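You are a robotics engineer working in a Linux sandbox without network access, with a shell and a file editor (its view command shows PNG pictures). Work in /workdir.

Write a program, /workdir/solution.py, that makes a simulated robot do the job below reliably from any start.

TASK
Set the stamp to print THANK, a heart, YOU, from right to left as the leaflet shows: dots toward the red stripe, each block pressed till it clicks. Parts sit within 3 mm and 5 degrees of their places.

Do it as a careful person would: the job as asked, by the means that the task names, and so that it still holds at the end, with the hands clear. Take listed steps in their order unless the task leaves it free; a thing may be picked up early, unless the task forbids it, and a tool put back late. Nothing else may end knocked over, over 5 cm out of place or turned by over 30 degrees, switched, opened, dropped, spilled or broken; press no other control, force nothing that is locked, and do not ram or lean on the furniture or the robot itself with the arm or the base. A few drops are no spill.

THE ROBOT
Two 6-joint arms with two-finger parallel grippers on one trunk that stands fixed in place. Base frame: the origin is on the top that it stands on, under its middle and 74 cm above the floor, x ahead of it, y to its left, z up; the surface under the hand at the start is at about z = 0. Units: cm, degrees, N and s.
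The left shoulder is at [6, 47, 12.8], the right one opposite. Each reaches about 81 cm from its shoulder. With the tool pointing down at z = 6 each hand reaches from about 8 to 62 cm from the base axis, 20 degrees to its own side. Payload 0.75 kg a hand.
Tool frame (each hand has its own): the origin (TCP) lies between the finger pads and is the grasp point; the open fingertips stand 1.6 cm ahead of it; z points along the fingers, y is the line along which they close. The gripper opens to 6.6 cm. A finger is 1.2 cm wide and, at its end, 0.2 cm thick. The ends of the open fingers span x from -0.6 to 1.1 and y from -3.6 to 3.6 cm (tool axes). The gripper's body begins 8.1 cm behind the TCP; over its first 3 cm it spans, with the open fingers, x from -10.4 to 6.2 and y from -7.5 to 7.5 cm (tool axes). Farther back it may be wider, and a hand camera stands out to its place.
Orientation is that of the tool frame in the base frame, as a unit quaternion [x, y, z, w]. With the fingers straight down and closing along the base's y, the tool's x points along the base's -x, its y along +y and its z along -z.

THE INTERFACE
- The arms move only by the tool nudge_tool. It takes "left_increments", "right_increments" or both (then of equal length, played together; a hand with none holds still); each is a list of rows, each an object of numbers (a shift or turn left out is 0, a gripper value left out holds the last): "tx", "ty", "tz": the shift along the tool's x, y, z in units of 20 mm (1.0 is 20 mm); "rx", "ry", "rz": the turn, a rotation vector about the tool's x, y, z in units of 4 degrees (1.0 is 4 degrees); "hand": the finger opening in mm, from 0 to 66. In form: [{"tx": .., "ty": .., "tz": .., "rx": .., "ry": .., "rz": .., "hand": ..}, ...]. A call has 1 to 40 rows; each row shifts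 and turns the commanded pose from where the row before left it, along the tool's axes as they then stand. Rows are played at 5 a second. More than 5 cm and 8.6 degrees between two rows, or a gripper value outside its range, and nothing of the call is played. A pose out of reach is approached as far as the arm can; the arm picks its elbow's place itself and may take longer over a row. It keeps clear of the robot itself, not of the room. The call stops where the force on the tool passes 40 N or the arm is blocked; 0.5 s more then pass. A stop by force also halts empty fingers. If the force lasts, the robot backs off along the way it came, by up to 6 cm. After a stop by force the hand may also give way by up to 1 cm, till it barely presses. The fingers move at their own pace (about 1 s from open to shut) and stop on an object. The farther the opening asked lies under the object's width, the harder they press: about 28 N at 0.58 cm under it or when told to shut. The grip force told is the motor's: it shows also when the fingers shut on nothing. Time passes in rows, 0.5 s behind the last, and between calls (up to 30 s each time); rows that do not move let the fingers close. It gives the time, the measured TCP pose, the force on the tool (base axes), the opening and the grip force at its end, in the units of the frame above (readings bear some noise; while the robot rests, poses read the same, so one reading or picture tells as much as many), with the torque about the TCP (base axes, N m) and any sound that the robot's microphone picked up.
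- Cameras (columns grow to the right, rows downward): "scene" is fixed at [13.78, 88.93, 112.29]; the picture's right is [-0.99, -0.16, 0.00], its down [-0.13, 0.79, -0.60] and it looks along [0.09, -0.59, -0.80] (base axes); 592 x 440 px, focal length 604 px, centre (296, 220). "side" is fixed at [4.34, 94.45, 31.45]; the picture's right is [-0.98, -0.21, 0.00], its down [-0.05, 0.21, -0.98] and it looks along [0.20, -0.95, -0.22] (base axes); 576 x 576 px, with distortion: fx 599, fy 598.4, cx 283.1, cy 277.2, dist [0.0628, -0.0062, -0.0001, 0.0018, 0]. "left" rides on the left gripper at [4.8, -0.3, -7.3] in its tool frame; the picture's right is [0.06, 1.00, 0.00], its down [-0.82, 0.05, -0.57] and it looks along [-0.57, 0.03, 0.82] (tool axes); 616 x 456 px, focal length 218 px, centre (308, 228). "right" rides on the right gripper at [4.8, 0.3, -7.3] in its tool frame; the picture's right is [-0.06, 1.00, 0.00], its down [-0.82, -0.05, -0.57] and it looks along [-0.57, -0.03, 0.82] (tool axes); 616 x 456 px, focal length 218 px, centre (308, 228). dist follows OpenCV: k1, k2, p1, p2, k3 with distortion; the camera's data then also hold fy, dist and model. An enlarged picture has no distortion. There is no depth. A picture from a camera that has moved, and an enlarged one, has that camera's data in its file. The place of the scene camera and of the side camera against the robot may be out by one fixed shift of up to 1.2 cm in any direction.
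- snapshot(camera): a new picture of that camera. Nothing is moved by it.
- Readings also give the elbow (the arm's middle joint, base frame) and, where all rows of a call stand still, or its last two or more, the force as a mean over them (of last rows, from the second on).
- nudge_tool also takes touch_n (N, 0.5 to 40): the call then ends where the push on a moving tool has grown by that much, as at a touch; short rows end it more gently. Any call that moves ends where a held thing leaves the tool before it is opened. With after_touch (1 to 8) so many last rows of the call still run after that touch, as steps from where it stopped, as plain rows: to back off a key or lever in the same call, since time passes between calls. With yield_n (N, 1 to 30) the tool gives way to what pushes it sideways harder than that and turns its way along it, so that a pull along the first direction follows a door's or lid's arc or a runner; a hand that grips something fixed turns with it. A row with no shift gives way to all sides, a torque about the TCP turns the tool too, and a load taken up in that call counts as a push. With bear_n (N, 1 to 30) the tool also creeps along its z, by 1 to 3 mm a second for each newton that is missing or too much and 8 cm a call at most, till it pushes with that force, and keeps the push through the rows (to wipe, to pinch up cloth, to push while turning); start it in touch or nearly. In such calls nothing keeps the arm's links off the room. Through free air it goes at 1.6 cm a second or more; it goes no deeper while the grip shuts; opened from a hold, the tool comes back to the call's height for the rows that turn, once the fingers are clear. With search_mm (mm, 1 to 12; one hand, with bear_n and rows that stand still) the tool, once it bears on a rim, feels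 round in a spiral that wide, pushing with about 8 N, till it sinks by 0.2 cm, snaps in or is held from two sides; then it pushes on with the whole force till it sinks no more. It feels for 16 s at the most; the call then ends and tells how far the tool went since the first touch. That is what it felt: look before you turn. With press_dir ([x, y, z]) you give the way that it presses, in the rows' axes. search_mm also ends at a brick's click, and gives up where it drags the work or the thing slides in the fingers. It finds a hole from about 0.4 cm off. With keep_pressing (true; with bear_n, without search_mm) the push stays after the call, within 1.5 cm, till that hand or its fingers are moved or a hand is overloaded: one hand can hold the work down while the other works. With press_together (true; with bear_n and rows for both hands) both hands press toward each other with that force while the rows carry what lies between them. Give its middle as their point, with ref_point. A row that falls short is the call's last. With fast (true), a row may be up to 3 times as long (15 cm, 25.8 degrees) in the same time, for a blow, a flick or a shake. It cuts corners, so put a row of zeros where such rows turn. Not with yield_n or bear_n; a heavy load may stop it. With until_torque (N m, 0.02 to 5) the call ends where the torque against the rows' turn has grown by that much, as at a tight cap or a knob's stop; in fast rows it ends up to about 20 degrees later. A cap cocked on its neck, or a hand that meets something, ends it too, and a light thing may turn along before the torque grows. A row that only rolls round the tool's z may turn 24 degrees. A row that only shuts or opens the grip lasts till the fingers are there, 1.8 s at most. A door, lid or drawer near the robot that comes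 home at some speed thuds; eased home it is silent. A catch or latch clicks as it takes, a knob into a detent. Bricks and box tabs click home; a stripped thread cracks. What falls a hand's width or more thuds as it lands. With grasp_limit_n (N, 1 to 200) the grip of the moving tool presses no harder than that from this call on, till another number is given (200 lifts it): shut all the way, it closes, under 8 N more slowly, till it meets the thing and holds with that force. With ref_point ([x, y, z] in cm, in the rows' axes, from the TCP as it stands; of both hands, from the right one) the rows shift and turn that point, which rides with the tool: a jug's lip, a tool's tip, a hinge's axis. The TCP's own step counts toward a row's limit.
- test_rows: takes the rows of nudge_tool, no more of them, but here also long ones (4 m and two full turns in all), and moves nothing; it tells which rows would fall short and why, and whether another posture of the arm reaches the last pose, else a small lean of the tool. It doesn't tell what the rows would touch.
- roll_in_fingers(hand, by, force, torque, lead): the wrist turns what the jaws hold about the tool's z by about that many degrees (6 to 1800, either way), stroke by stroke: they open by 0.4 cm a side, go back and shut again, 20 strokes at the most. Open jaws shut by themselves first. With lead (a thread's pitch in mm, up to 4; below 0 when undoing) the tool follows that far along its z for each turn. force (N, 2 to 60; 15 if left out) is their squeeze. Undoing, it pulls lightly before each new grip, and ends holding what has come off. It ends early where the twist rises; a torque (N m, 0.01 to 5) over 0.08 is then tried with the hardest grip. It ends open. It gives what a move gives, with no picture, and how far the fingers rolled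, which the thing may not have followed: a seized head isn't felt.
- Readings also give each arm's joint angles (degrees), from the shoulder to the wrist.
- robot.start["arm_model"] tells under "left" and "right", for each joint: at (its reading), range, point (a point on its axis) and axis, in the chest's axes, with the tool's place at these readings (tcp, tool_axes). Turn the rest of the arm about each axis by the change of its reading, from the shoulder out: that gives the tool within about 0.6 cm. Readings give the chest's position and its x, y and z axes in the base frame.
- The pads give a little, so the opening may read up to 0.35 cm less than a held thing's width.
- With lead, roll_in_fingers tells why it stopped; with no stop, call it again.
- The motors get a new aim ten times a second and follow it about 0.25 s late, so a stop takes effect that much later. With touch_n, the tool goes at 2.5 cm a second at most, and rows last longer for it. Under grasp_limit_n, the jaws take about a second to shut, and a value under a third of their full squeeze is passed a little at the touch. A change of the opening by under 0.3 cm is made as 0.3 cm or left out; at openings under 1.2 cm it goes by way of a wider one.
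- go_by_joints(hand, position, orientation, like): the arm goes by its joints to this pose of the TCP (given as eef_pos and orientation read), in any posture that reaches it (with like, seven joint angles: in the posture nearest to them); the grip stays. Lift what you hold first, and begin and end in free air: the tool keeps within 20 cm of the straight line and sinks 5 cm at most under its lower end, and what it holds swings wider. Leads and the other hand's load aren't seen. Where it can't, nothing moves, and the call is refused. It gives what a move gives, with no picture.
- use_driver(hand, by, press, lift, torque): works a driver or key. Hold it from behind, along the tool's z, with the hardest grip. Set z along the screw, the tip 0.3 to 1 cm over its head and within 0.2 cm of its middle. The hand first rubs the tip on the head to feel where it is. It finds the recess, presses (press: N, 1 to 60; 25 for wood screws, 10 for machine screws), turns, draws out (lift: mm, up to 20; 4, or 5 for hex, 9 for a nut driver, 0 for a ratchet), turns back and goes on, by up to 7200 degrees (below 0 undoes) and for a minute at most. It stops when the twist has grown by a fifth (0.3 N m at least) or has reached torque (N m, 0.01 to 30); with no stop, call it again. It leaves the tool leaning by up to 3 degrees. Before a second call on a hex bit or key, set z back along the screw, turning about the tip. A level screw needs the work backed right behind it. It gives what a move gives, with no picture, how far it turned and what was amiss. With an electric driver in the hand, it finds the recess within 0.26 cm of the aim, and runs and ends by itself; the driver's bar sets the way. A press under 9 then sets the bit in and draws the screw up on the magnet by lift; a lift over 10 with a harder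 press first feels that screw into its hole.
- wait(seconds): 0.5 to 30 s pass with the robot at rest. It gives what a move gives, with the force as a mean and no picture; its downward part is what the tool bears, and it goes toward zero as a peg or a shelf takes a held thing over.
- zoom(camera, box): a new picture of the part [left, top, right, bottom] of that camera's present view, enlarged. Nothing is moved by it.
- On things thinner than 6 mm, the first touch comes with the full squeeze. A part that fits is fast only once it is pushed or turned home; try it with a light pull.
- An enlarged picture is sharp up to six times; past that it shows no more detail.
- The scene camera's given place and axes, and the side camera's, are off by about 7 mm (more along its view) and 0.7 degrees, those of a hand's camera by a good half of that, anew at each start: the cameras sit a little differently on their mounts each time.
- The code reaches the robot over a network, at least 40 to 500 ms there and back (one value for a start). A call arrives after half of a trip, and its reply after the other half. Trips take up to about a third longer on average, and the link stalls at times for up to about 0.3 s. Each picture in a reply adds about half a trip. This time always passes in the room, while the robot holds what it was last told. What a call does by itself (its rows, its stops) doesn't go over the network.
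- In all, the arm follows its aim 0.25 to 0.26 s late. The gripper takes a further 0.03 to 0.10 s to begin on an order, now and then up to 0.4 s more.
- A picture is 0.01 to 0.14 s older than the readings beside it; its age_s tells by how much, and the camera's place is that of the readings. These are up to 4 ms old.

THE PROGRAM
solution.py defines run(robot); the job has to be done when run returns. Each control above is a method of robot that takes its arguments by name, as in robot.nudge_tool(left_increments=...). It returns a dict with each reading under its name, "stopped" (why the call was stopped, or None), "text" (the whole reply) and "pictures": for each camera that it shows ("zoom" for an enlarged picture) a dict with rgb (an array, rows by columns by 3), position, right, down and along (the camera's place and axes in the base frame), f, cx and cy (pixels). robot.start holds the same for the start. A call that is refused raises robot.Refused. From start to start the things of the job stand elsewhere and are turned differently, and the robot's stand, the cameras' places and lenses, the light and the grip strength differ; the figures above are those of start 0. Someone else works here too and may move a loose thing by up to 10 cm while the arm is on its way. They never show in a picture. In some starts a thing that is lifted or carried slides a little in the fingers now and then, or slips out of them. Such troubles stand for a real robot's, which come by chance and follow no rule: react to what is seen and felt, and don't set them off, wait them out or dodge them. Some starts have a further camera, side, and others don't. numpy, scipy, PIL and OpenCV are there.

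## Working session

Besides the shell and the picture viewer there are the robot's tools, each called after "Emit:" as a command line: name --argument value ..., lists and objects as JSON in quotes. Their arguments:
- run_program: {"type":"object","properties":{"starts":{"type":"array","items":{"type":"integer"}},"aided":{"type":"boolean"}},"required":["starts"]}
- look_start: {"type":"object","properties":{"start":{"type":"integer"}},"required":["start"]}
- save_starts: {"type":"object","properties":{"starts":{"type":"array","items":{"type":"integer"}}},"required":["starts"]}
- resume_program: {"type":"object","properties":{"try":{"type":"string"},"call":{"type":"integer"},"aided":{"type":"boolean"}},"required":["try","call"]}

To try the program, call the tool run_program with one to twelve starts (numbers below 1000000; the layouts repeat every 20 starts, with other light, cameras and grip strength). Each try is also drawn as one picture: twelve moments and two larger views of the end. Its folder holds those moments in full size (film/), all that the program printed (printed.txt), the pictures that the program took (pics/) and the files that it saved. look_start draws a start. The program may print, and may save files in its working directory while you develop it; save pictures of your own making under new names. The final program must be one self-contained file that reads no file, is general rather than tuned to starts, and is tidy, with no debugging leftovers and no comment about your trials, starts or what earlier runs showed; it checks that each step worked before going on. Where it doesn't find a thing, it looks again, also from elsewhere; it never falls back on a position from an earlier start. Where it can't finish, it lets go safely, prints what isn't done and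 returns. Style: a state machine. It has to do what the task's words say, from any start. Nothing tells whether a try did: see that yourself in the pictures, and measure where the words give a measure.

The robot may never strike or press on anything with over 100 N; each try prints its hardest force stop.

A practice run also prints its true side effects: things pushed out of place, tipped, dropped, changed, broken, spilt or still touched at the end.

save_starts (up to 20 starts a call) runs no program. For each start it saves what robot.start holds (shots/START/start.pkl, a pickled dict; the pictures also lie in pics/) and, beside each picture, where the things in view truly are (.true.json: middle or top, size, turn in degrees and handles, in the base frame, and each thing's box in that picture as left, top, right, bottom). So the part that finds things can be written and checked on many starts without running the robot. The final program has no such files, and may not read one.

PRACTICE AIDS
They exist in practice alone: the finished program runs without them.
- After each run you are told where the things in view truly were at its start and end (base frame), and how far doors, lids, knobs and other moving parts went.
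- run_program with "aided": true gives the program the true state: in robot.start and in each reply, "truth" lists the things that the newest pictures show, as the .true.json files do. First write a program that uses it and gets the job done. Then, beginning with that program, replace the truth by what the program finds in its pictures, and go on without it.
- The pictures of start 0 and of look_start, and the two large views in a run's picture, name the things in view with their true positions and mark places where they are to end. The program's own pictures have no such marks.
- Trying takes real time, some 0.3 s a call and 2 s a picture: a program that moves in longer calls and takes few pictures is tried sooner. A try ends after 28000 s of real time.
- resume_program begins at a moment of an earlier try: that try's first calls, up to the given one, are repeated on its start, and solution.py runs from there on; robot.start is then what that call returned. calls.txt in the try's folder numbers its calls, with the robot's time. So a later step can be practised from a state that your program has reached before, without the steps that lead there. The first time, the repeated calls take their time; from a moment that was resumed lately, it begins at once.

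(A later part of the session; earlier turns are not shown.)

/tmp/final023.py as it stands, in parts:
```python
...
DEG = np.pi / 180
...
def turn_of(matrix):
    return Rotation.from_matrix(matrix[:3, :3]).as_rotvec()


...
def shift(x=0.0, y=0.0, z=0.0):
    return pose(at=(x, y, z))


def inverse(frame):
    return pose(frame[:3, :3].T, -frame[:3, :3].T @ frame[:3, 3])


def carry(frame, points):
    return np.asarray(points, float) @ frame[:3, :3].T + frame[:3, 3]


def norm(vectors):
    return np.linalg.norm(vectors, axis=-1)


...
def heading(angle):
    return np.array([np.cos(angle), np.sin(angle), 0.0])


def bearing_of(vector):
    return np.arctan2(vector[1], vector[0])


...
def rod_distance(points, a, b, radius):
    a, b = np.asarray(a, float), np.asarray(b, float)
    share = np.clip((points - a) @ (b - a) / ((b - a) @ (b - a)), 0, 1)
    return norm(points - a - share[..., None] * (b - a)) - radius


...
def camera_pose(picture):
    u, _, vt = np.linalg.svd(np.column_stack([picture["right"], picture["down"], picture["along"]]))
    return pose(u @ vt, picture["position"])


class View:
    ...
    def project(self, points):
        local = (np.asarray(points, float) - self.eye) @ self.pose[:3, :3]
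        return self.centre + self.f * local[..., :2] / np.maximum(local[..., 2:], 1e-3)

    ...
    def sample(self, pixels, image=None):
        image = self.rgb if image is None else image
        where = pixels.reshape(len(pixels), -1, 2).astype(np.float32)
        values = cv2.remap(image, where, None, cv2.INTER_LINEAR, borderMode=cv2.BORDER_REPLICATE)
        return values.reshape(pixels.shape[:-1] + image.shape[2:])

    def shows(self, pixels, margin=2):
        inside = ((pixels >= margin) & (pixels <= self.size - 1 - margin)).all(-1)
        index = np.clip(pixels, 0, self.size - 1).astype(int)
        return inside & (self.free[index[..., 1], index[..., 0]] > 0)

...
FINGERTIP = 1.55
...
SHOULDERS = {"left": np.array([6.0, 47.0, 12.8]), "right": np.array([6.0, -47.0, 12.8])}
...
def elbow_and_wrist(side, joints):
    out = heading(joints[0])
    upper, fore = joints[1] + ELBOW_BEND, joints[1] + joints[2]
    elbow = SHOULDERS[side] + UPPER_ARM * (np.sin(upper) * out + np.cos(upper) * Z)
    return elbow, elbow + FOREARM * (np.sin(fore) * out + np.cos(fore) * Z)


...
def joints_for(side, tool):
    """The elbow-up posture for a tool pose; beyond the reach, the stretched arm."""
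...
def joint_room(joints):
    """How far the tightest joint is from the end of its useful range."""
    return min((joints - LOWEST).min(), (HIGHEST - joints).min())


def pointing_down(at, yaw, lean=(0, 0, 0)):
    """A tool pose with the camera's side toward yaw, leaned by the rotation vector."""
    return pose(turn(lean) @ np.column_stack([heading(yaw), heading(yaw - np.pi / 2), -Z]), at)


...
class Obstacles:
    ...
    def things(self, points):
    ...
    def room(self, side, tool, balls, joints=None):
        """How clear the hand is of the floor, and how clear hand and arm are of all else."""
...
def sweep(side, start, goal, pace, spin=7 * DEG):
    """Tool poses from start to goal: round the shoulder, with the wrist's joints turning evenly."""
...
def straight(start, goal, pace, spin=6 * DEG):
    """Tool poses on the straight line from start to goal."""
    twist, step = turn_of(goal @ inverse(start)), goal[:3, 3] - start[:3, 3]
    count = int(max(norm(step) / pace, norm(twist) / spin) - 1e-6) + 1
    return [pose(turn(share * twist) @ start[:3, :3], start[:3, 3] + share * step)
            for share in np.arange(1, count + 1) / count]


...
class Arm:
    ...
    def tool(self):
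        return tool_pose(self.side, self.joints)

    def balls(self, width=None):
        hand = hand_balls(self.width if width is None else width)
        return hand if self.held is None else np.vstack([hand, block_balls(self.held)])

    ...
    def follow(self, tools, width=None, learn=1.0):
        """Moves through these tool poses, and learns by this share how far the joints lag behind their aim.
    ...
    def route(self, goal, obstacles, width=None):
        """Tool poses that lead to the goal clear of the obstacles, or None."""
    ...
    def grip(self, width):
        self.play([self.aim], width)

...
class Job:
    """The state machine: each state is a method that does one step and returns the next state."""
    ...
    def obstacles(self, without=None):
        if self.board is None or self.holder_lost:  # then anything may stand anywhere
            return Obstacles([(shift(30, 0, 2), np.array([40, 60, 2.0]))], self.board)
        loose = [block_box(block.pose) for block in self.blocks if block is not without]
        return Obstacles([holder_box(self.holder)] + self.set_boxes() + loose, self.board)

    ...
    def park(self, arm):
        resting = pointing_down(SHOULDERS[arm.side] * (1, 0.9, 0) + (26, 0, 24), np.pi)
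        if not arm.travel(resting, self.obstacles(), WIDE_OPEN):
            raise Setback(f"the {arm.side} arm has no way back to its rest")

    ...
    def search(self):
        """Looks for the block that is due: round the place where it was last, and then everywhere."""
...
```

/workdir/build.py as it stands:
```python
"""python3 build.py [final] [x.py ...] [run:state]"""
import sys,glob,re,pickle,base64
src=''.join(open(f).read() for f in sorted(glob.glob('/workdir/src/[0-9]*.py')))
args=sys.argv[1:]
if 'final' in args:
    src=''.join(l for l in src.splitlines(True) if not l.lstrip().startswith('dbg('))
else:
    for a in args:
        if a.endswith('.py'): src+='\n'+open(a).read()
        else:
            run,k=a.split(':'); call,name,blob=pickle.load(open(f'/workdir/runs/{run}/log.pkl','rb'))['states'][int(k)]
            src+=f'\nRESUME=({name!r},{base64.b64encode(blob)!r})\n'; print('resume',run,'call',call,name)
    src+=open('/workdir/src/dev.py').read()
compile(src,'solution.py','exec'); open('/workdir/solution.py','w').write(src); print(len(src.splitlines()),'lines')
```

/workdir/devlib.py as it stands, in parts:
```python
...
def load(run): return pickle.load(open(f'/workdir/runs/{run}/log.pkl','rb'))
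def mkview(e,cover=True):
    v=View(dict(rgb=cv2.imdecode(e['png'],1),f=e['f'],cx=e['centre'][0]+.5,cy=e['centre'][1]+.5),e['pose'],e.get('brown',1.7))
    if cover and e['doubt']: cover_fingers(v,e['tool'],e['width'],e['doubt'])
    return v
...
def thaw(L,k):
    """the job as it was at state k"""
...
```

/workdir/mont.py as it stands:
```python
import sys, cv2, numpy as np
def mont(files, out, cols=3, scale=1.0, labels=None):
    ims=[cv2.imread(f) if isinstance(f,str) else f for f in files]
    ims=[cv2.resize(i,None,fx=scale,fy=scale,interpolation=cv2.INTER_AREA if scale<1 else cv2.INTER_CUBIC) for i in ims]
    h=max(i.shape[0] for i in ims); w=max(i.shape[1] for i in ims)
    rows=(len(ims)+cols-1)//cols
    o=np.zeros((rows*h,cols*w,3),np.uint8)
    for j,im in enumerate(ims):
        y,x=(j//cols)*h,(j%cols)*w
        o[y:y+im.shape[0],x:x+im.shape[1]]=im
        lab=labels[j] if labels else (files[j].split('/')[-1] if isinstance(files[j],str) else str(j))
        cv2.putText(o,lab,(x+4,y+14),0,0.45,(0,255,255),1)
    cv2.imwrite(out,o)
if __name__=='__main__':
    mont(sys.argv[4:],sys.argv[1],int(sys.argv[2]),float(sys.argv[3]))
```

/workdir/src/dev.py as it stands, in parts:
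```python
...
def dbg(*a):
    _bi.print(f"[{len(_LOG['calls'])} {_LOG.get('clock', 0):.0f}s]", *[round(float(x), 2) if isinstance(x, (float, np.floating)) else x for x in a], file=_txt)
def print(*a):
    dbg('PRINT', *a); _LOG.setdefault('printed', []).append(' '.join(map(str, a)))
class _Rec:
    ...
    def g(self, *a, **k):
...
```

```bash
cd /workdir; cat > t43.py <<'E'
from devlib import *
import json
L=load('024_start104'); ks=[i for i,s in enumerate(L['states']) if s[1]=='plan' and thaw(L,i).home==6]; job=thaw(L,ks[0])
arm=job.arms[1]; arm.barred=[]
d=json.load(open('runs/023_start104/pics/997_zoom.json'))
print(d)
import os
fs=sorted(glob.glob('runs/023_start104/pics/9[5-9]*.json'))
for f in fs[:6]: print(f, json.load(open(f)))
E
python3 t43.py
```

```text
{'position': [21.8, -33.51, 13.78], 'right': [-0.2888, -0.9568, -0.0347], 'down': [-0.7553, 0.2054, 0.6224], 'along': [-0.5883, 0.2059, -0.7819], 'f': 950.9, 'cx': 234.8, 'cy': 33.7, 'age_s': 0.025}
runs/023_start104/pics/951_zoom.json {'position': [15.31, -5.38, 17.21], 'right': [-0.9669, 0.2549, 0.0057], 'down': [0.2174, 0.8126, 0.5408], 'along': [0.1332, 0.5242, -0.8412], 'f': 937.4, 'cx': 336.4, 'cy': 33.2, 'age_s': 0.043}
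runs/023_start104/pics/954_zoom.json {'position': [12.51, 19.7, 16.79], 'right': [0.9285, 0.3698, -0.0358], 'down': [0.313, -0.7267, 0.6116], 'along': [0.2001, -0.5791, -0.7903], 'f': 958.3, 'cx': 339.1, 'cy': 42.7, 'age_s': 0.02}
runs/023_start104/pics/957_zoom.json {'position': [21.6, 19.91, 16.54], 'right': [0.967, -0.2549, -0.0062], 'down': [-0.1991, -0.7701, 0.6061], 'along': [-0.1592, -0.5848, -0.7954], 'f': 945.5, 'cx': 345.2, 'cy': 15.2, 'age_s': 0.045}
runs/023_start104/pics/960_zoom.json {'position': [25.41, 39.96, 13.97], 'right': [0.4288, -0.901, 0.0656], 'down': [-0.7551, -0.3176, 0.5736], 'along': [-0.4959, -0.2955, -0.8165], 'f': 949.1, 'cx': 367.6, 'cy': 35.3, 'age_s': 0.021}
runs/023_start104/pics/963_zoom.json {'position': [-10.26, 25.7, 22.57], 'right': [-0.4277, 0.9038, -0.0197], 'down': [0.7453, 0.3648, 0.5581], 'along': [0.5115, 0.224, -0.8296], 'f': 1305.0, 'cx': 342.8, 'cy': -26.4, 'age_s': 0.024}
runs/023_start104/pics/968_zoom.json {'position': [25.12, -23.37, 17.71], 'right': [0.3262, -0.9447, -0.0331], 'down': [-0.7424, -0.2777, 0.6097], 'along': [-0.5852, -0.1743, -0.792], 'f': 1255.4, 'cx': 259.2, 'cy': -65.8, 'age_s': 0.024}
```

```bash
cd /workdir && ls shots | tr '\n' ' '; ls shots/0 shots/0/pics; python3 -c "
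import json,glob
print(open(glob.glob('shots/0/pics/*scene.true.json')[0]).read()[:600])"; cat > t44.py <<'E'
from devlib import *
import json,re,os
def layout(n):
    T={}
    for s in (n%20,n%20+20,n%20+40):
      for f in glob.glob(f'shots/{s}/pics/*.true.json'):
        d=json.load(open(f)); d=d if isinstance(d,list) else d.get('things',d)
        for t in d:
            if 'block' in t['name']:
                k=t['name'].split()[1].upper() if t['name'].startswith('letter') else 'heart'
                T.setdefault(k,t)
    return T
if __name__=='__main__':
  tot=0;cnt=0
  for d in sorted(glob.glob('runs/018_*')+glob.glob('runs/02[0124]_*')):
    n=int(d.split('start')[1]); T=layout(n); first={}; out=[]; picked=set()
    for l in open(d+'/dev.txt'):
        m=re.search(r'view \d+ (\w+) \[([^\]]*)\]',l)
        if m and m[1] in T and m[1] not in picked:
            p=np.array(m[2].split(),float); t=np.array([v for k,v in T[m[1]].items() if 'middle' in k][0])
            if norm((p-t)[:2])>2 and m[1] not in first: first[m[1]]=1; out.append((m[1],t[:2],p[:2].round(1),round(float(norm((p-t)[:2])),1),l.split(']')[0]))
        m=re.search(r'pick (\w+) ',l)
        if m: cur=m[1]
        if 'gripped' in l: picked.add(cur)
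    tot+=1;cnt+=bool(out)
    if out: print(d[5:],out)
  print(cnt,tot)
E
python3 t44.py | sed 's/array//g'
```

```text
0 1 10 11 12 13 14 15 16 17 18 19 2 3 4 5 6 7 8 9 shots/0:
pics
start.pkl

shots/0/pics:
000_left.json
000_left.png
000_left.true.json
000_right.json
000_right.png
000_right.true.json
000_scene.json
000_scene.png
000_scene.true.json
000_side.json
000_side.png
000_side.true.json
{"time_s": 0.0, "things": [{"name": "letter a block", "centre": [35.1, 37.9, 1.7], "size": [1.8, 2.4, 3.0], "yaw": 106.0, "tilt": 90, "foot_top_z": [0.8, 2.6], "box": [224, 323, 238, 340]}, {"name": "heart type block", "centre": [32.5, 25.3, 2.3], "size": [1.8, 2.4, 3.0], "yaw": -90.0, "tilt": 0, "foot_top_z": [0.8, 3.8], "box": [249, 271, 262, 286]}, {"name": "letter k block", "centre": [20.5, 42.1, 1.7], "size": [1.8, 2.4, 3.0], "yaw": -161.0, "tilt": 90, "foot_top_z": [0.8, 2.6], "box": [292, 351, 310, 372]}, {"name": "letter n block", "centre": [28.5, 25.0, 1.7], "size": [1.8, 2.4, 3.0], "Traceback (most recent call last):
  File "/workdir/t44.py", line 20, in <module>
    p=np.array(m[2].split(),float); t=np.array([v for k,v in T[m[1]].items() if 'middle' in k][0])
                                               ~~~~~~~~~~~~~~~~~~~~~~~~~~~~~~~~~~~~~~~~~~~~~~~^^^
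IndexError: list index out of range
```

```bash
cd /workdir && sed -i "s/np.array(\[v for k,v in T\[m\[1\]\].items() if 'middle' in k\]\[0\])/np.array(T[m[1]]['centre'])/" t44.py && python3 t44.py | sed 's/array//g'
```

```text
018_start72 [('O', ([ 27.8, -22.1]), ([ 25.4, -28.6]), 7.0, '[183 343s')]
018_start74 [('heart', ([36.9, 16.7]), ([36.7, 23.4]), 6.7, '[215 386s')]
018_start80 [('heart', ([32.5, 25.3]), ([37.1, 18.2]), 8.5, '[662 844s')]
020_start84 [('Y', ([  8.4, -31.5]), ([28.4, -2.6]), 35.1, '[978 1509s')]
020_start89 [('H', ([ 30.9, -25.9]), ([ 37.7, -19.7]), 9.2, '[397 677s')]
020_start90 [('H', ([ 35. , -12.9]), ([ 28. , -11.5]), 7.1, '[261 515s')]
020_start97 [('O', ([ 33. , -29.3]), ([ 37.1, -22.5]), 7.9, '[263 541s')]
021_start78 [('U', ([ 15.5, -11.2]), ([ 20. , -14.6]), 5.7, '[248 464s')]
021_start84 [('Y', ([  8.4, -31.5]), ([28.4, -2.5]), 35.2, '[887 1385s')]
024_start101 [('N', ([ 8. , 20.1]), ([30.9, 12.2]), 24.2, '[441 624s'), ('U', ([  6.9, -11.3]), ([  5. , -20.1]), 9.0, '[863 1200s')]
024_start104 [('Y', ([  8.4, -31.5]), ([26.2, -2.6]), 33.9, '[816 1217s')]
024_start112 [('heart', ([32.1,  7.8]), ([39.2, 12.9]), 8.7, '[604 843s')]
024_start115 [('O', ([ 36.5, -20.4]), ([ 34.6, -15.5]), 5.3, '[213 346s')]
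024_start116 [('T', ([ 34.3, -29.3]), ([ 39.8, -27.8]), 5.7, '[195 384s')]
024_start117 [('A', ([32.1, 27. ]), ([37.6, 26. ]), 5.6, '[228 418s')]
024_start124 [('Y', ([  8.4, -31.5]), ([26.3, -0.6]), 35.7, '[717 1058s')]
16 44
```

```bash
cd /workdir && cat > t45.py <<'E'
from devlib import *
ims=[];lab=[]
for run,side in (('024_start101','left'),('024_start104','right'),('024_start119','right'),('024_start118','left')):
  L=load(run); S=SHOULDERS[side]*(1,1,0); c=[]
  for e in L['views']:
    if e['f']>250 or e['state']<3: continue
    v=mkview(e); P=S+[(x,-np.sign(S[1])*y,1.0) for x,y in ((8,8),(0,11),(-8,8),(-12,9))]
    loc=carry(inverse(v.pose),P)
    if (loc[:,2]>0).all(): c.append((v.shows(v.project(P)).sum()-norm(loc).mean()/30,e['n'],v))
  for _,n,v in sorted(c,key=lambda x:-x[0])[:2]:
    k=14; g=(np.indices((36*k,30*k)).T/k-(22,15))
    pts=np.dstack([g[...,0]+S[0],S[1]-np.sign(S[1])*(g[...,1]+3),np.full(g.shape[:2],1.0)])
    im=(255*(v.sample(v.project(pts))[...,::-1]/255)**.6).astype(np.uint8).copy()
    cv2.circle(im,(22*k,12*k),11*k,(0,255,0),1); cv2.circle(im,(10*k,12*k),7*k,(0,255,0),1)
    for x in range(2,36,5): cv2.line(im,(x*k,0),(x*k,30*k),(0,0,255),1)
    for y in range(2,30,5): cv2.line(im,(0,y*k),(36*k,y*k),(0,0,255),1)
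    ims.append(im); lab.append(f'{side} {n} {(v.eye-S).round(0)}')
mont(ims,'v/a.jpg',4,.8,lab)
E
python3 t45.py
```

```text
(no output)
```

View /workdir/v/a.jpg

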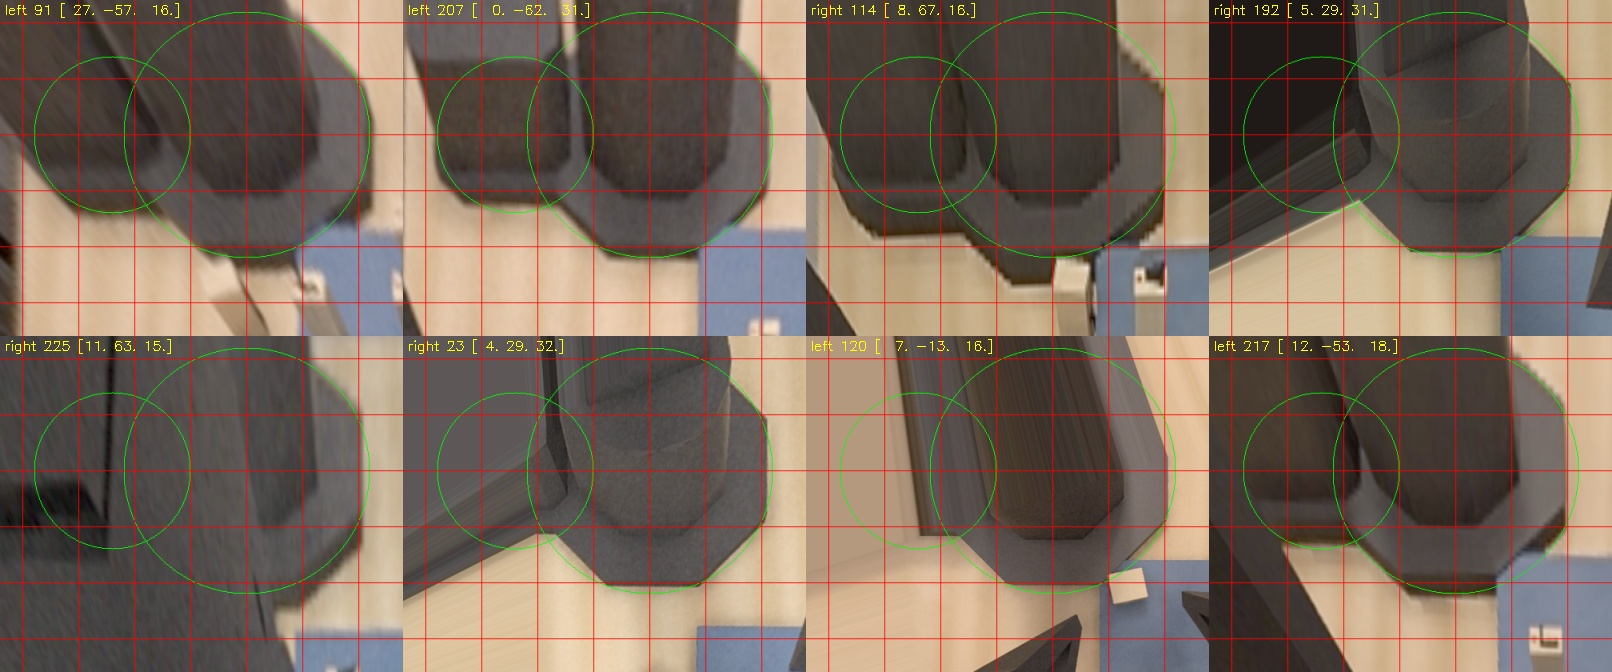

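```bash
cd /workdir && cat > t43.py <<'E'
from devlib import *
import json,os
L=load('024_start104'); ks=[i for i,s in enumerate(L['states']) if s[1]=='plan' and thaw(L,i).home==6]; job=thaw(L,ks[0]); job.robot=None
arm=job.arms[1]; arm.barred=[]; job.arm=arm
fs=sorted(glob.glob('runs/023_start104/pics/*.json'),key=lambda f:int(os.path.basename(f).split('_')[0]))
print(len(fs),fs[-1])
for f in fs[-40:-30]:
    d=json.load(open(f)); r=camera_pose(d)@inverse(arm.nominal_mount); print(os.path.basename(f),r[:3,3],(joints_for('right',r)/DEG).round(0))
arm.reading=camera_pose(json.load(open(fs[-1])))@inverse(arm.nominal_mount); arm.width=2.3
Yb=[b for b in job.blocks if norm(b.at-(8.4,-31.5,.9))<2][0]; job.block=Yb
arm.held=inverse(arm.tool)@shift(z=3.5)@Yb.pose; print(arm.tool,arm.held,arm.joints/DEG)
obs=job.obstacles(Yb); balls=arm.balls()
print('room',obs.room('right',arm.tool,balls),joint_room(arm.motors)/DEG)
for h in (1,2,3,6,10): t=shift(z=h)@arm.tool; print(h,obs.room('right',t,balls),(joints_for('right',t)/DEG).round(0))
for h in (2,4,8): t=arm.tool@shift(z=-h); print('back',h,obs.room('right',t,balls),(joints_for('right',t)/DEG).round(0))
goal=pointing_down((28,-15,8),bearing_of(np.array([22,32]))+np.pi)
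print(arm.route(goal,obs) is not None)
E
python3 t43.py
```

```text
295 runs/023_start104/pics/1060_zoom.json
1000_zoom.json [ 19.77 -37.34  10.51] [  29.  -32.  143.    5.   70. -121.]
1003_zoom.json [ 14.81 -30.03   8.78] [  59.  -25.  142.    3.   64. -126.]
1014_zoom.json [  7.58 -31.5    6.37] [ 79. -31. 152.   5.  59. -18.]
1015_right.json [  7.58 -31.51   6.36] [ 79. -31. 152.   5.  59. -18.]
1017_zoom.json [  7.55 -32.04   4.61] [ 78. -28. 154.   5.  56. -18.]
1025_zoom.json [  7.47 -31.86   5.8 ] [ 79. -31. 153.   4.  58. -17.]
1026_zoom.json [  7.47 -31.84   5.82] [ 79. -31. 153.   4.  58. -17.]
1027_zoom.json [  7.47 -31.82   5.84] [ 79. -31. 153.   4.  58. -17.]
1028_zoom.json [  7.46 -31.78   5.86] [ 80. -31. 153.   5.  58. -17.]
1029_zoom.json [  7.46 -31.76   5.88] [ 80. -31. 153.   5.  58. -17.]
[[  0.16  -0.99   0.     8.17]
 [ -0.99  -0.16   0.02 -31.14]
 [ -0.02  -0.    -1.     6.17]
 [  0.     0.     0.     1.  ]] [[ 0.02 -1.   -0.    0.51]
 [ 0.    0.   -1.   -0.04]
 [ 1.    0.02  0.    1.66]
 [ 0.    0.    0.    1.  ]] [ 82.06 -30.34 151.6    0.14  57.67 -17.5 ]
room (np.float64(2.8024946585261215), np.float64(3.190450559049445)) 15.683372535073484
1 (np.float64(3.8024946585261215), np.float64(2.472998114882401)) [ 82. -32. 150.   0.  60. -17.]
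2 (np.float64(4.802494658526121), np.float64(1.839261780573409)) [ 82. -33. 149.   0.  63. -17.]
3 (np.float64(5.80249465852612), np.float64(1.283132482316347)) [ 82. -34. 147.   0.  66. -17.]
6 (np.float64(8.80249465852612), np.float64(0.023166449848147863)) [ 82. -37. 143.   0.  73. -17.]
10 (np.float64(12.802494658526118), np.float64(-0.8846465559020089)) [ 82. -39. 136.   0.  82. -17.]
back 2 (np.float64(4.8021415049902165), np.float64(1.7939563083284895)) [ 82. -33. 149.   0.  63. -17.]
back 4 (np.float64(6.801788351454311), np.float64(0.7108975297561457)) [ 82. -35. 146.   0.  68. -17.]
back 8 (np.float64(10.801082044382502), np.float64(-0.6896643117254229)) [ 82. -38. 140.   0.  78. -18.]
False
```

```bash
cd /workdir && cat >> t43.py <<'E'
for h in (0,3,6,10):
    t=shift(z=h)@arm.tool; J=joints_for('right',t); el,wr=elbow_and_wrist('right',J); P=carry(t,balls[:,:3]); r=balls[:,3]
    for name,d in dict(upper=rod_distance(P,SHOULDERS['right'],el,3.5)-r,fore=np.where(r<3,rod_distance(P,el,wr,2.8),99)-r,things=obs.things(P)-r).items():
        print(h,name,d.min().round(2),balls[d.argmin()],end=' | ')
    print('forearm',obs.things(np.linspace(el,wr,7)).min()-3.5)
E
python3 t43.py | tail -4; grep -c "no way" runs/024_*/dev.txt; grep -h "fall short" runs/024_*/dev.txt | sed -E 's/.*\(row[^:]*: ([^;]*);.*/\1/' | cut -c1-80 | sort | uniq -c
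```

```text
0 upper 6.38 [ 5.3  0.  -7.9  1.1] | 0 fore 4.91 [ -4.    0.9 -11.5   1.7] | 0 things 3.86 [1.73 1.36 2.53 0.  ] | forearm 9.612407841164048
3 upper 7.08 [ 5.3  0.  -7.9  1.1] | 3 fore 4.91 [ -4.    0.9 -11.5   1.7] | 3 things 4.31 [ 5.3  0.  -7.9  1.1] | forearm 11.655410922127395
6 upper 8.33 [ 5.3  0.  -7.9  1.1] | 6 fore 4.91 [ -4.    0.9 -11.5   1.7] | 6 things 5.08 [ 5.3  0.  -7.9  1.1] | forearm 13.849517123009722
10 upper 10.22 [ 5.3  0.  -7.9  1.1] | 10 fore 4.91 [ -4.    0.9 -11.5   1.7] | 10 things 7.47 [ 2.65  3.84 -4.2   0.35] | forearm 16.903021442741746
runs/024_start101/dev.txt:9
runs/024_start104/dev.txt:2
runs/024_start112/dev.txt:1
runs/024_start113/dev.txt:0
runs/024_start114/dev.txt:2
runs/024_start115/dev.txt:0
runs/024_start116/dev.txt:0
runs/024_start117/dev.txt:2
runs/024_start118/dev.txt:0
runs/024_start119/dev.txt:2
runs/024_start121/dev.txt:8
runs/024_start124/dev.txt:2
     27 the arm would meet the robot's body
```

```bash
cd /workdir && cp -r src /tmp/src023 && grep -n -A26 "def route" src/30_arm.py && grep -n -B2 -A22 "def let_go" src/50_job.py && grep -n -A12 "def things" src/30_arm.py && grep -B3 -A1 "fall short" runs/024_start101/dev.txt | cut -c1-330 | head -40
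```

```text
296:    def route(self, goal, obstacles, width=None):
297-        """Tool poses that lead to the goal clear of the obstacles, or None."""
298-        start, balls = self.tool, self.balls(max(self.width, width or 0))
299-        ends = [min(obstacles.room(self.side, tool, balls)) for tool in (start, goal)]
300-        for lift, upright in product((0, 3, 6, 10, 15), (False, True)):
301-            stops = [shift(z=lift) @ start, shift(z=lift) @ goal]
302-            if upright:
303-                middle = (joints_for(self.side, stops[0]) + joints_for(self.side, stops[1])) / 2
304-                radius = np.clip(norm((stops[0] + stops[1])[:2, 3] / 2 - SHOULDERS[self.side][:2]), 28, 42)
305-                at = SHOULDERS[self.side] * (1, 1, 0) + radius * heading(middle[0]) + max(start[2, 3], goal[2, 3]) * Z
306-                stops.insert(1, pointing_down(at + lift * Z, middle[0] - middle[5] + np.pi))
307-            tools = straight(start, stops[0], 2.0) if lift else []
308-            for a, b in zip(stops, stops[1:]):
309-                tools += sweep(self.side, a, b, 2.5)
310-            tools += straight(stops[-1], goal, 1.5) if lift else []
311-            if self.passes(tools, obstacles, balls, (start, goal), ends):
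312-                return tools
313-        return None
314-
315-    def passes(self, tools, obstacles, balls, ends, end_rooms):
316-        last = self.joints
317-        slack = min(0, joint_room(self.motors)) - 3 * DEG
318-        for tool in tools:
319-            joints = joints_for(self.side, tool)
320-            if joint_room(joints - self.offsets) < slack or np.abs(joints - last).max() > 30 * DEG:
321-                return False
322-            needed = min(2.2, *(room - 0.15 + 0.15 * gap(tool, end)[0] for end, room in zip(ends, end_rooms)))
671-        self.blocks.append(self.block)
672-
673:    def let_go(self):
674-        """Lowers a block that can't be placed exactly over a free spot, and opens the fingers."""
675-        arm, obstacles = self.arm, self.obstacles(self.block)
676-        spots, room = free_spots(self.board, obstacles)
677-        reach = norm((spots - SHOULDERS[arm.side])[:, :2])
678-        for spot in spots[np.argsort(6 * np.exp(-room / 4) + 0.1 * np.abs(reach - 38))[:10]]:
679-            toward = spot - SHOULDERS[arm.side]
680-            tool = pointing_down(spot + (FINGERTIP + 2.3) * Z, bearing_of(toward) + np.pi)
681-            if self.go(shift(z=LIFT) @ tool):
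682-                arm.follow(straight(arm.tool, tool, 0.5))
683-                self.lose_block()
684-                arm.grip(WIDE_OPEN)
685-                arm.rise(APPROACH)
686-                return self.choose
687-        raise Setback("there is no free spot for the block")
688-
689-    def finish(self):
690-        """Reads the finished line from above, parks the arms, and tells what is amiss."""
691-        unseen = set(range(self.home))
692-        for yaw, middle in product((0, 180, 90, -90), (7, 4, 1)):
693-            group, seat = unseen & {middle - 1, middle, middle + 1}, self.seat(middle)
694-            tool = seat @ pointing_down(8 * Z, yaw * DEG) @ shift(x=-2.5)
695-            arm = min(self.arms, key=lambda arm: ease(arm, tool) - 0.5 * (arm is self.arm))
95:    def things(self, points):
96-        distances = [box_distance(points, *box) for box in self.boxes]
97-        distances += [drum_distance(points, np.zeros(2), 5.1, 5), rod_distance(points, 6 * Z, 8 * Z, 4.4),
98-                      rod_distance(points, 9 * Z, (-22, 0, 55), 2.6)]
99-        for shoulder in SHOULDERS.values():
100-            distances += [drum_distance(points, shoulder, 11, 1.2), drum_distance(points, shoulder, 6.6, 9),
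101-                          drum_distance(points, shoulder, 5.5, 17), drum_distance(points, shoulder - 12 * X, 7, 5)]
102-        if self.board is not None:
103-            local = carry(inverse(self.board[0]), points)
104-            distances.append(0.94 * (self.board[1][1] + 1.5 + 0.36 * local[:, 2] - local[:, 1]))  # the leaflet
105-        return np.min(distances, axis=0)
106-
107-    def side_room(self, side, points):
[486 682s] SET N
[486 682s] == 94 pick
[486 682s] pick K left lean 38 2.4 4.4 2.74 goal [33.02 34.17  2.2 ]
[487 682s]   < test_rows None ["left hand would fall short: row 15, 16, 17 (row 15: the arm would meet the robot's body; short by 1.7 cm and 1.0 degrees; no clear posture reaches the last pose from here; it does with the tool turned by [21.0, 8.0, -19.0] degrees about the base axes)"]
[487 682s]    no way
[487 682s] == 96 pick
[487 682s] pick K left lean 45 2.4 4.4 2.78 goal [33.   32.17  2.2 ]
[488 682s]   < test_rows None ["left hand would fall short: row 25, 26, 27 (row 25: the arm would meet the robot's body; short by 1.9 cm and 0.0 degrees; no clear posture reaches the last pose from here; it does with the tool turned by [19.0, 7.0, -22.0] degrees about the base axes)"]
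[488 682s]    no way
[488 682s] == 98 pick
[488 682s] pick K left lean 52 2.4 3.6 3.4 goal [35.02 34.15  2.2 ]
[489 682s]   < test_rows None ["left hand would fall short: row 19, 20, 21 (row 19: the arm would meet the robot's body; short by 1.3 cm and 2.0 degrees; no clear posture reaches the last pose from here; it does with the tool turned by [17.0, 6.0, -24.0] degrees about the base axes)"]
[489 682s]    no way
[489 682s] == 100 pick
[489 682s] pick K left lean 15 2.4 4.4 1.32 goal [33.02 34.17  1.7 ]
[490 682s]   < test_rows None ["left hand would fall short: row 16, 17 (row 16: the arm would meet the robot's body; short by 0.6 cm and 2.0 degrees; no clear posture reaches the last pose from here; it does with the tool turned by [27.0, 11.0, 8.0] degrees about the base axes)"]
[490 682s]    no way
[490 682s] == 102 pick
[490 682s] pick K left lean 15 2.4 4.4 1.33 goal [34.88 20.15  1.7 ]
[491 682s]   < test_rows None ["left hand would fall short: row 20, 21 (row 20: the arm would meet the robot's body; short by 0.7 cm and 2.0 degrees; no clear posture reaches the last pose from here; it does with the tool turned by [27.0, 11.0, 8.0] degrees about the base axes)"]
[491 682s]    no way
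[491 682s] == 104 pick
[491 682s] pick K left lean 0 2.4 4.4 1.48 goal [32.9  22.17  1.7 ]
[492 682s]   < test_rows None ["left hand would fall short: row 15, 16, 17 (row 15: the arm would meet the robot's body; short by 0.4 cm and 1.0 degrees; no clear posture reaches the last pose from here; it does with the tool turned by [28.0, 11.0, 0.0] degrees about the base axes)"]
[492 682s]    no way
[492 682s] == 106 pick
[492 682s] pick K left lean 30 2.4 4.4 1.23 goal [33.04 36.17  1.7 ]
[493 682s]   < test_rows None ["left hand would fall short: row 19 (row 19: the arm would meet the robot's body; short by 3.4 cm and 1.0 degrees; no clear posture reaches the last pose from here; it does with the tool turned by [12.0, 5.0, 8.0] degrees about the base axes)"]
[493 682s]    no way
[493 682s] == 108 pick
[493 682s] pick K left lean 0 2.4 4.4 1.52 goal [32.81 12.17  1.7 ]
[494 682s]   < test_rows None ["left hand would fall short: row 17, 18, 19 (row 17: the arm would meet the robot's body; short by 0.6 cm and 2.0 degrees; no clear posture reaches the last pose from here; it does with the tool turned by [28.0, 12.0, 0.0] degrees about the base axes)"]
[494 682s]    no way
[494 682s] == 110 pick
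[494 682s] pick K left lean 30 2.4 4.4 1.46 goal [34.96 28.15  1.7 ]
[495 682s]   < test_rows None ["left hand would fall short: row 25 (row 25: the arm would meet the robot's body; short by 3.7 cm and 1.0 degrees; no clear posture reaches the last pose from here; it does with the tool turned by [12.0, 5.0, 8.0] degrees about the base axes)"]
[495 682s]    no way
```

```bash
cd /workdir && cat > x5.py <<'E'

import re as _re
def run(robot):
    job = Job(robot); arm = job.arms[0]; job.park(arm); S = SHOULDERS['left'] * (1, 1, 0)
    for width in (0, 4.0):
        arm.grip(width)
        for az in (-129, -90, -45):
            out = heading(az * DEG); side = heading((az + 90) * DEG)
            mid = pointing_down(S + 26 * out + 9 * Z, az * DEG + np.pi)
            arm.follow(sweep('left', arm.tool, mid, 2.5))
            for lean in (0, 15, 30, 45, 60):
                line = []
                for yaw in (0, 45, 90, 135, 180, -90):
                    R = pointing_down(0, az * DEG + np.pi + yaw * DEG * (0.9 if yaw == 180 else 1), lean * DEG * side)
                    radii = np.arange(20, 9.9, -0.5)
                    tools = [shift(*(S + r * out + 1.0 * Z)) @ R @ shift(-0.35, 0, -FINGERTIP) for r in radii]
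                    lead = straight(arm.reading, tools[0], 30, 25 * DEG)[:-1]
                    rows, last = [], arm.aim
                    for t in lead + tools:
                        step = inverse(last) @ t; last = t
                        rows.append(dict(zip(("tx", "ty", "tz", "rx", "ry", "rz"), np.r_[step[:3, 3] / 2, turn_of(step) / (4 * DEG)].tolist())))
                    text = robot.test_rows(left_increments=rows)['text']
                    m = _re.search(r'fall short: rows? ([\d, ]+)', text)
                    bad = [int(x) - 1 - len(lead) for x in _re.findall(r'\d+', m[1])] if m else []
                    bad = [b for b in bad if b >= 0]
                    line.append(f"{radii[min(bad)] + .5 if bad else 10:5.1f}")
                dbg('width', width, 'az', az, 'lean', lean, ' '.join(line), R[:3, 2] @ out)
    dbg(text)
E
python3 build.py x5.py
```

```text
2073 lines
```

Emit:
run_program --starts '[101]' --aided true

```text
start 101: the program ran to its end; ended at 50 s after 192 calls; force stops 0; side effects: none; picture: runs/025_start101/film.png
truly, at the start (base frame, cm): letter a block middle [22.5, 30.7, 2.3], turned -90.0 degrees; heart type block middle [22.5, 20.3, 2.3], turned -90.0 degrees; letter k block middle [5.1, 31.3, 0.9], turned -156.0 degrees; letter n block middle [8.0, 20.1, 0.9], turned -158.0 degrees; letter h block middle [25.3, -9.6, 1.7], turned 43.0 degrees; letter o block middle [24.7, -21.2, 1.7], turned -179.0 degrees; letter t block middle [22.8, -30.2, 1.7], turned 115.0 degrees; letter u block middle [6.9, -11.3, 0.9], turned -175.0 degrees; letter y block middle [9.4, -23.2, 1.5], turned -180.0 degrees; blue project board middle [26.5, 3.0, 0.4], turned -90.0 degrees; letter e block middle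 [22.5, 25.5, 2.3], turned -90.0 degrees; letter v block middle [15.0, -19.5, 2.3], turned -90.0 degrees; brown type holder middle [18.0, 3.0, 1.9], turned -90.0 degrees; letter l block middle [15.0, 25.5, 2.3], turned -90.0 degrees; stamp leaflet middle [55.8, -1.0, 13.3], turned -93.0 degrees
truly, at the end (base frame, cm): letter a block middle [22.5, 30.7, 2.3], turned -90.0 degrees; heart type block middle [22.5, 20.3, 2.3], turned -90.0 degrees; letter k block middle [5.1, 31.3, 0.9], turned -156.0 degrees; letter n block middle [8.0, 20.1, 0.9], turned -158.0 degrees; letter h block middle [25.3, -9.6, 1.7], turned 43.0 degrees; letter o block middle [24.7, -21.2, 1.7], turned -179.0 degrees; letter t block middle [22.8, -30.2, 1.7], turned 115.0 degrees; letter u block middle [6.9, -11.3, 0.9], turned -175.0 degrees; letter y block middle [9.4, -23.2, 1.5], turned -180.0 degrees; letter e block middle [22.5, 25.5, 2.3], turned -90.0 degrees; letter l block middle [15.0, 25.5, 2.3], turned -90.0 degrees; letter v block middle [15.0, -19.5, 2.3], turned -90.0 degrees; blue project board middle [26.5, 3.0, 0.4], turned -90.0 degrees; brown type holder middle [18.0, 3.0, 1.9], turned -90.0 degrees; stamp leaflet middle [55.8, -1.0, 13.3], turned -93.0 degrees
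real 47 cpu 1 views 0
```

```bash
cd /workdir && grep -E "width|out of reach" runs/025_start101/dev.txt | grep -v test_rows | cut -c1-150
```

```text
[12 11s] width 0 az -129 lean 0  14.0  14.5  16.5  17.0  15.0  17.0 0.0
[18 11s] width 0 az -129 lean 15  12.0  13.0  12.0  13.0  12.5  12.0 -0.26
[24 11s] width 0 az -129 lean 30  11.0  11.5  11.0  11.5  11.5  11.0 -0.5
[30 11s] width 0 az -129 lean 45  10.0  10.5  10.0  10.5  11.0  10.0 -0.71
[36 11s] width 0 az -129 lean 60  10.0  10.0  10.0  10.0  10.0  10.0 -0.87
[43 17s] width 0 az -90 lean 0  13.0  14.0  14.0  14.0  14.5  13.5 0.0
[49 17s] width 0 az -90 lean 15  11.5  12.0  11.5  12.5  12.5  11.5 -0.26
[55 17s] width 0 az -90 lean 30  10.0  10.5  10.5  10.5  11.0  10.5 -0.5
[61 17s] width 0 az -90 lean 45  10.0  10.0  10.0  10.0  10.5  10.0 -0.71
[67 17s] width 0 az -90 lean 60  10.0  10.0  10.0  10.0  10.0  10.0 -0.87
[74 24s] width 0 az -45 lean 0  14.0  15.0  14.0  15.0  15.0  14.0 0.0
[80 24s] width 0 az -45 lean 15  12.0  13.0  12.0  13.5  12.5  12.0 -0.26
[86 24s] width 0 az -45 lean 30  11.0  11.5  11.0  11.5  11.5  11.0 -0.5
[92 24s] width 0 az -45 lean 45  10.0  10.5  10.5  11.0  11.0  10.5 -0.71
[98 24s] width 0 az -45 lean 60  10.0  10.0  10.0  10.0  10.0  10.0 -0.87
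[106 33s] width 4.0 az -129 lean 0  14.0  16.0  16.5  17.5  15.0  17.0 0.0
[112 33s] width 4.0 az -129 lean 15  12.0  14.0  14.0  14.5  13.0  14.0 -0.26
[118 33s] width 4.0 az -129 lean 30  11.0  12.5  13.0  12.5  11.5  13.0 -0.5
[124 33s] width 4.0 az -129 lean 45  10.0  12.0  12.5  12.0  11.0  12.5 -0.71
[130 33s] width 4.0 az -129 lean 60  10.0  11.5  12.0  11.5  10.0  12.0 -0.87
[137 39s] width 4.0 az -90 lean 0  13.0  15.0  15.5  16.0  15.0  15.5 0.0
[143 39s] width 4.0 az -90 lean 15  11.5  13.0  13.5  14.0  13.0  13.5 -0.26
[149 39s] width 4.0 az -90 lean 30  10.5  11.5  12.0  12.5  11.5  12.5 -0.5
[155 39s] width 4.0 az -90 lean 45  10.0  10.5  11.5  11.5  11.0  11.5 -0.71
[161 39s] width 4.0 az -90 lean 60  10.0  10.5  11.0  11.0  10.5  11.5 -0.87
[168 46s] width 4.0 az -45 lean 0  13.5  16.0  16.0  16.5  15.0  16.0 0.0
[174 46s] width 4.0 az -45 lean 15  11.5  14.5  14.0  14.5  12.5  14.0 -0.26
[180 46s] width 4.0 az -45 lean 30  11.0  13.0  13.0  12.5  11.5  13.0 -0.5
[186 46s] width 4.0 az -45 lean 45  10.0  12.0  12.5  12.0  11.0  12.5 -0.71
[192 46s] width 4.0 az -45 lean 60  10.0  11.5  12.0  11.5  10.5  12.0 -0.87
```

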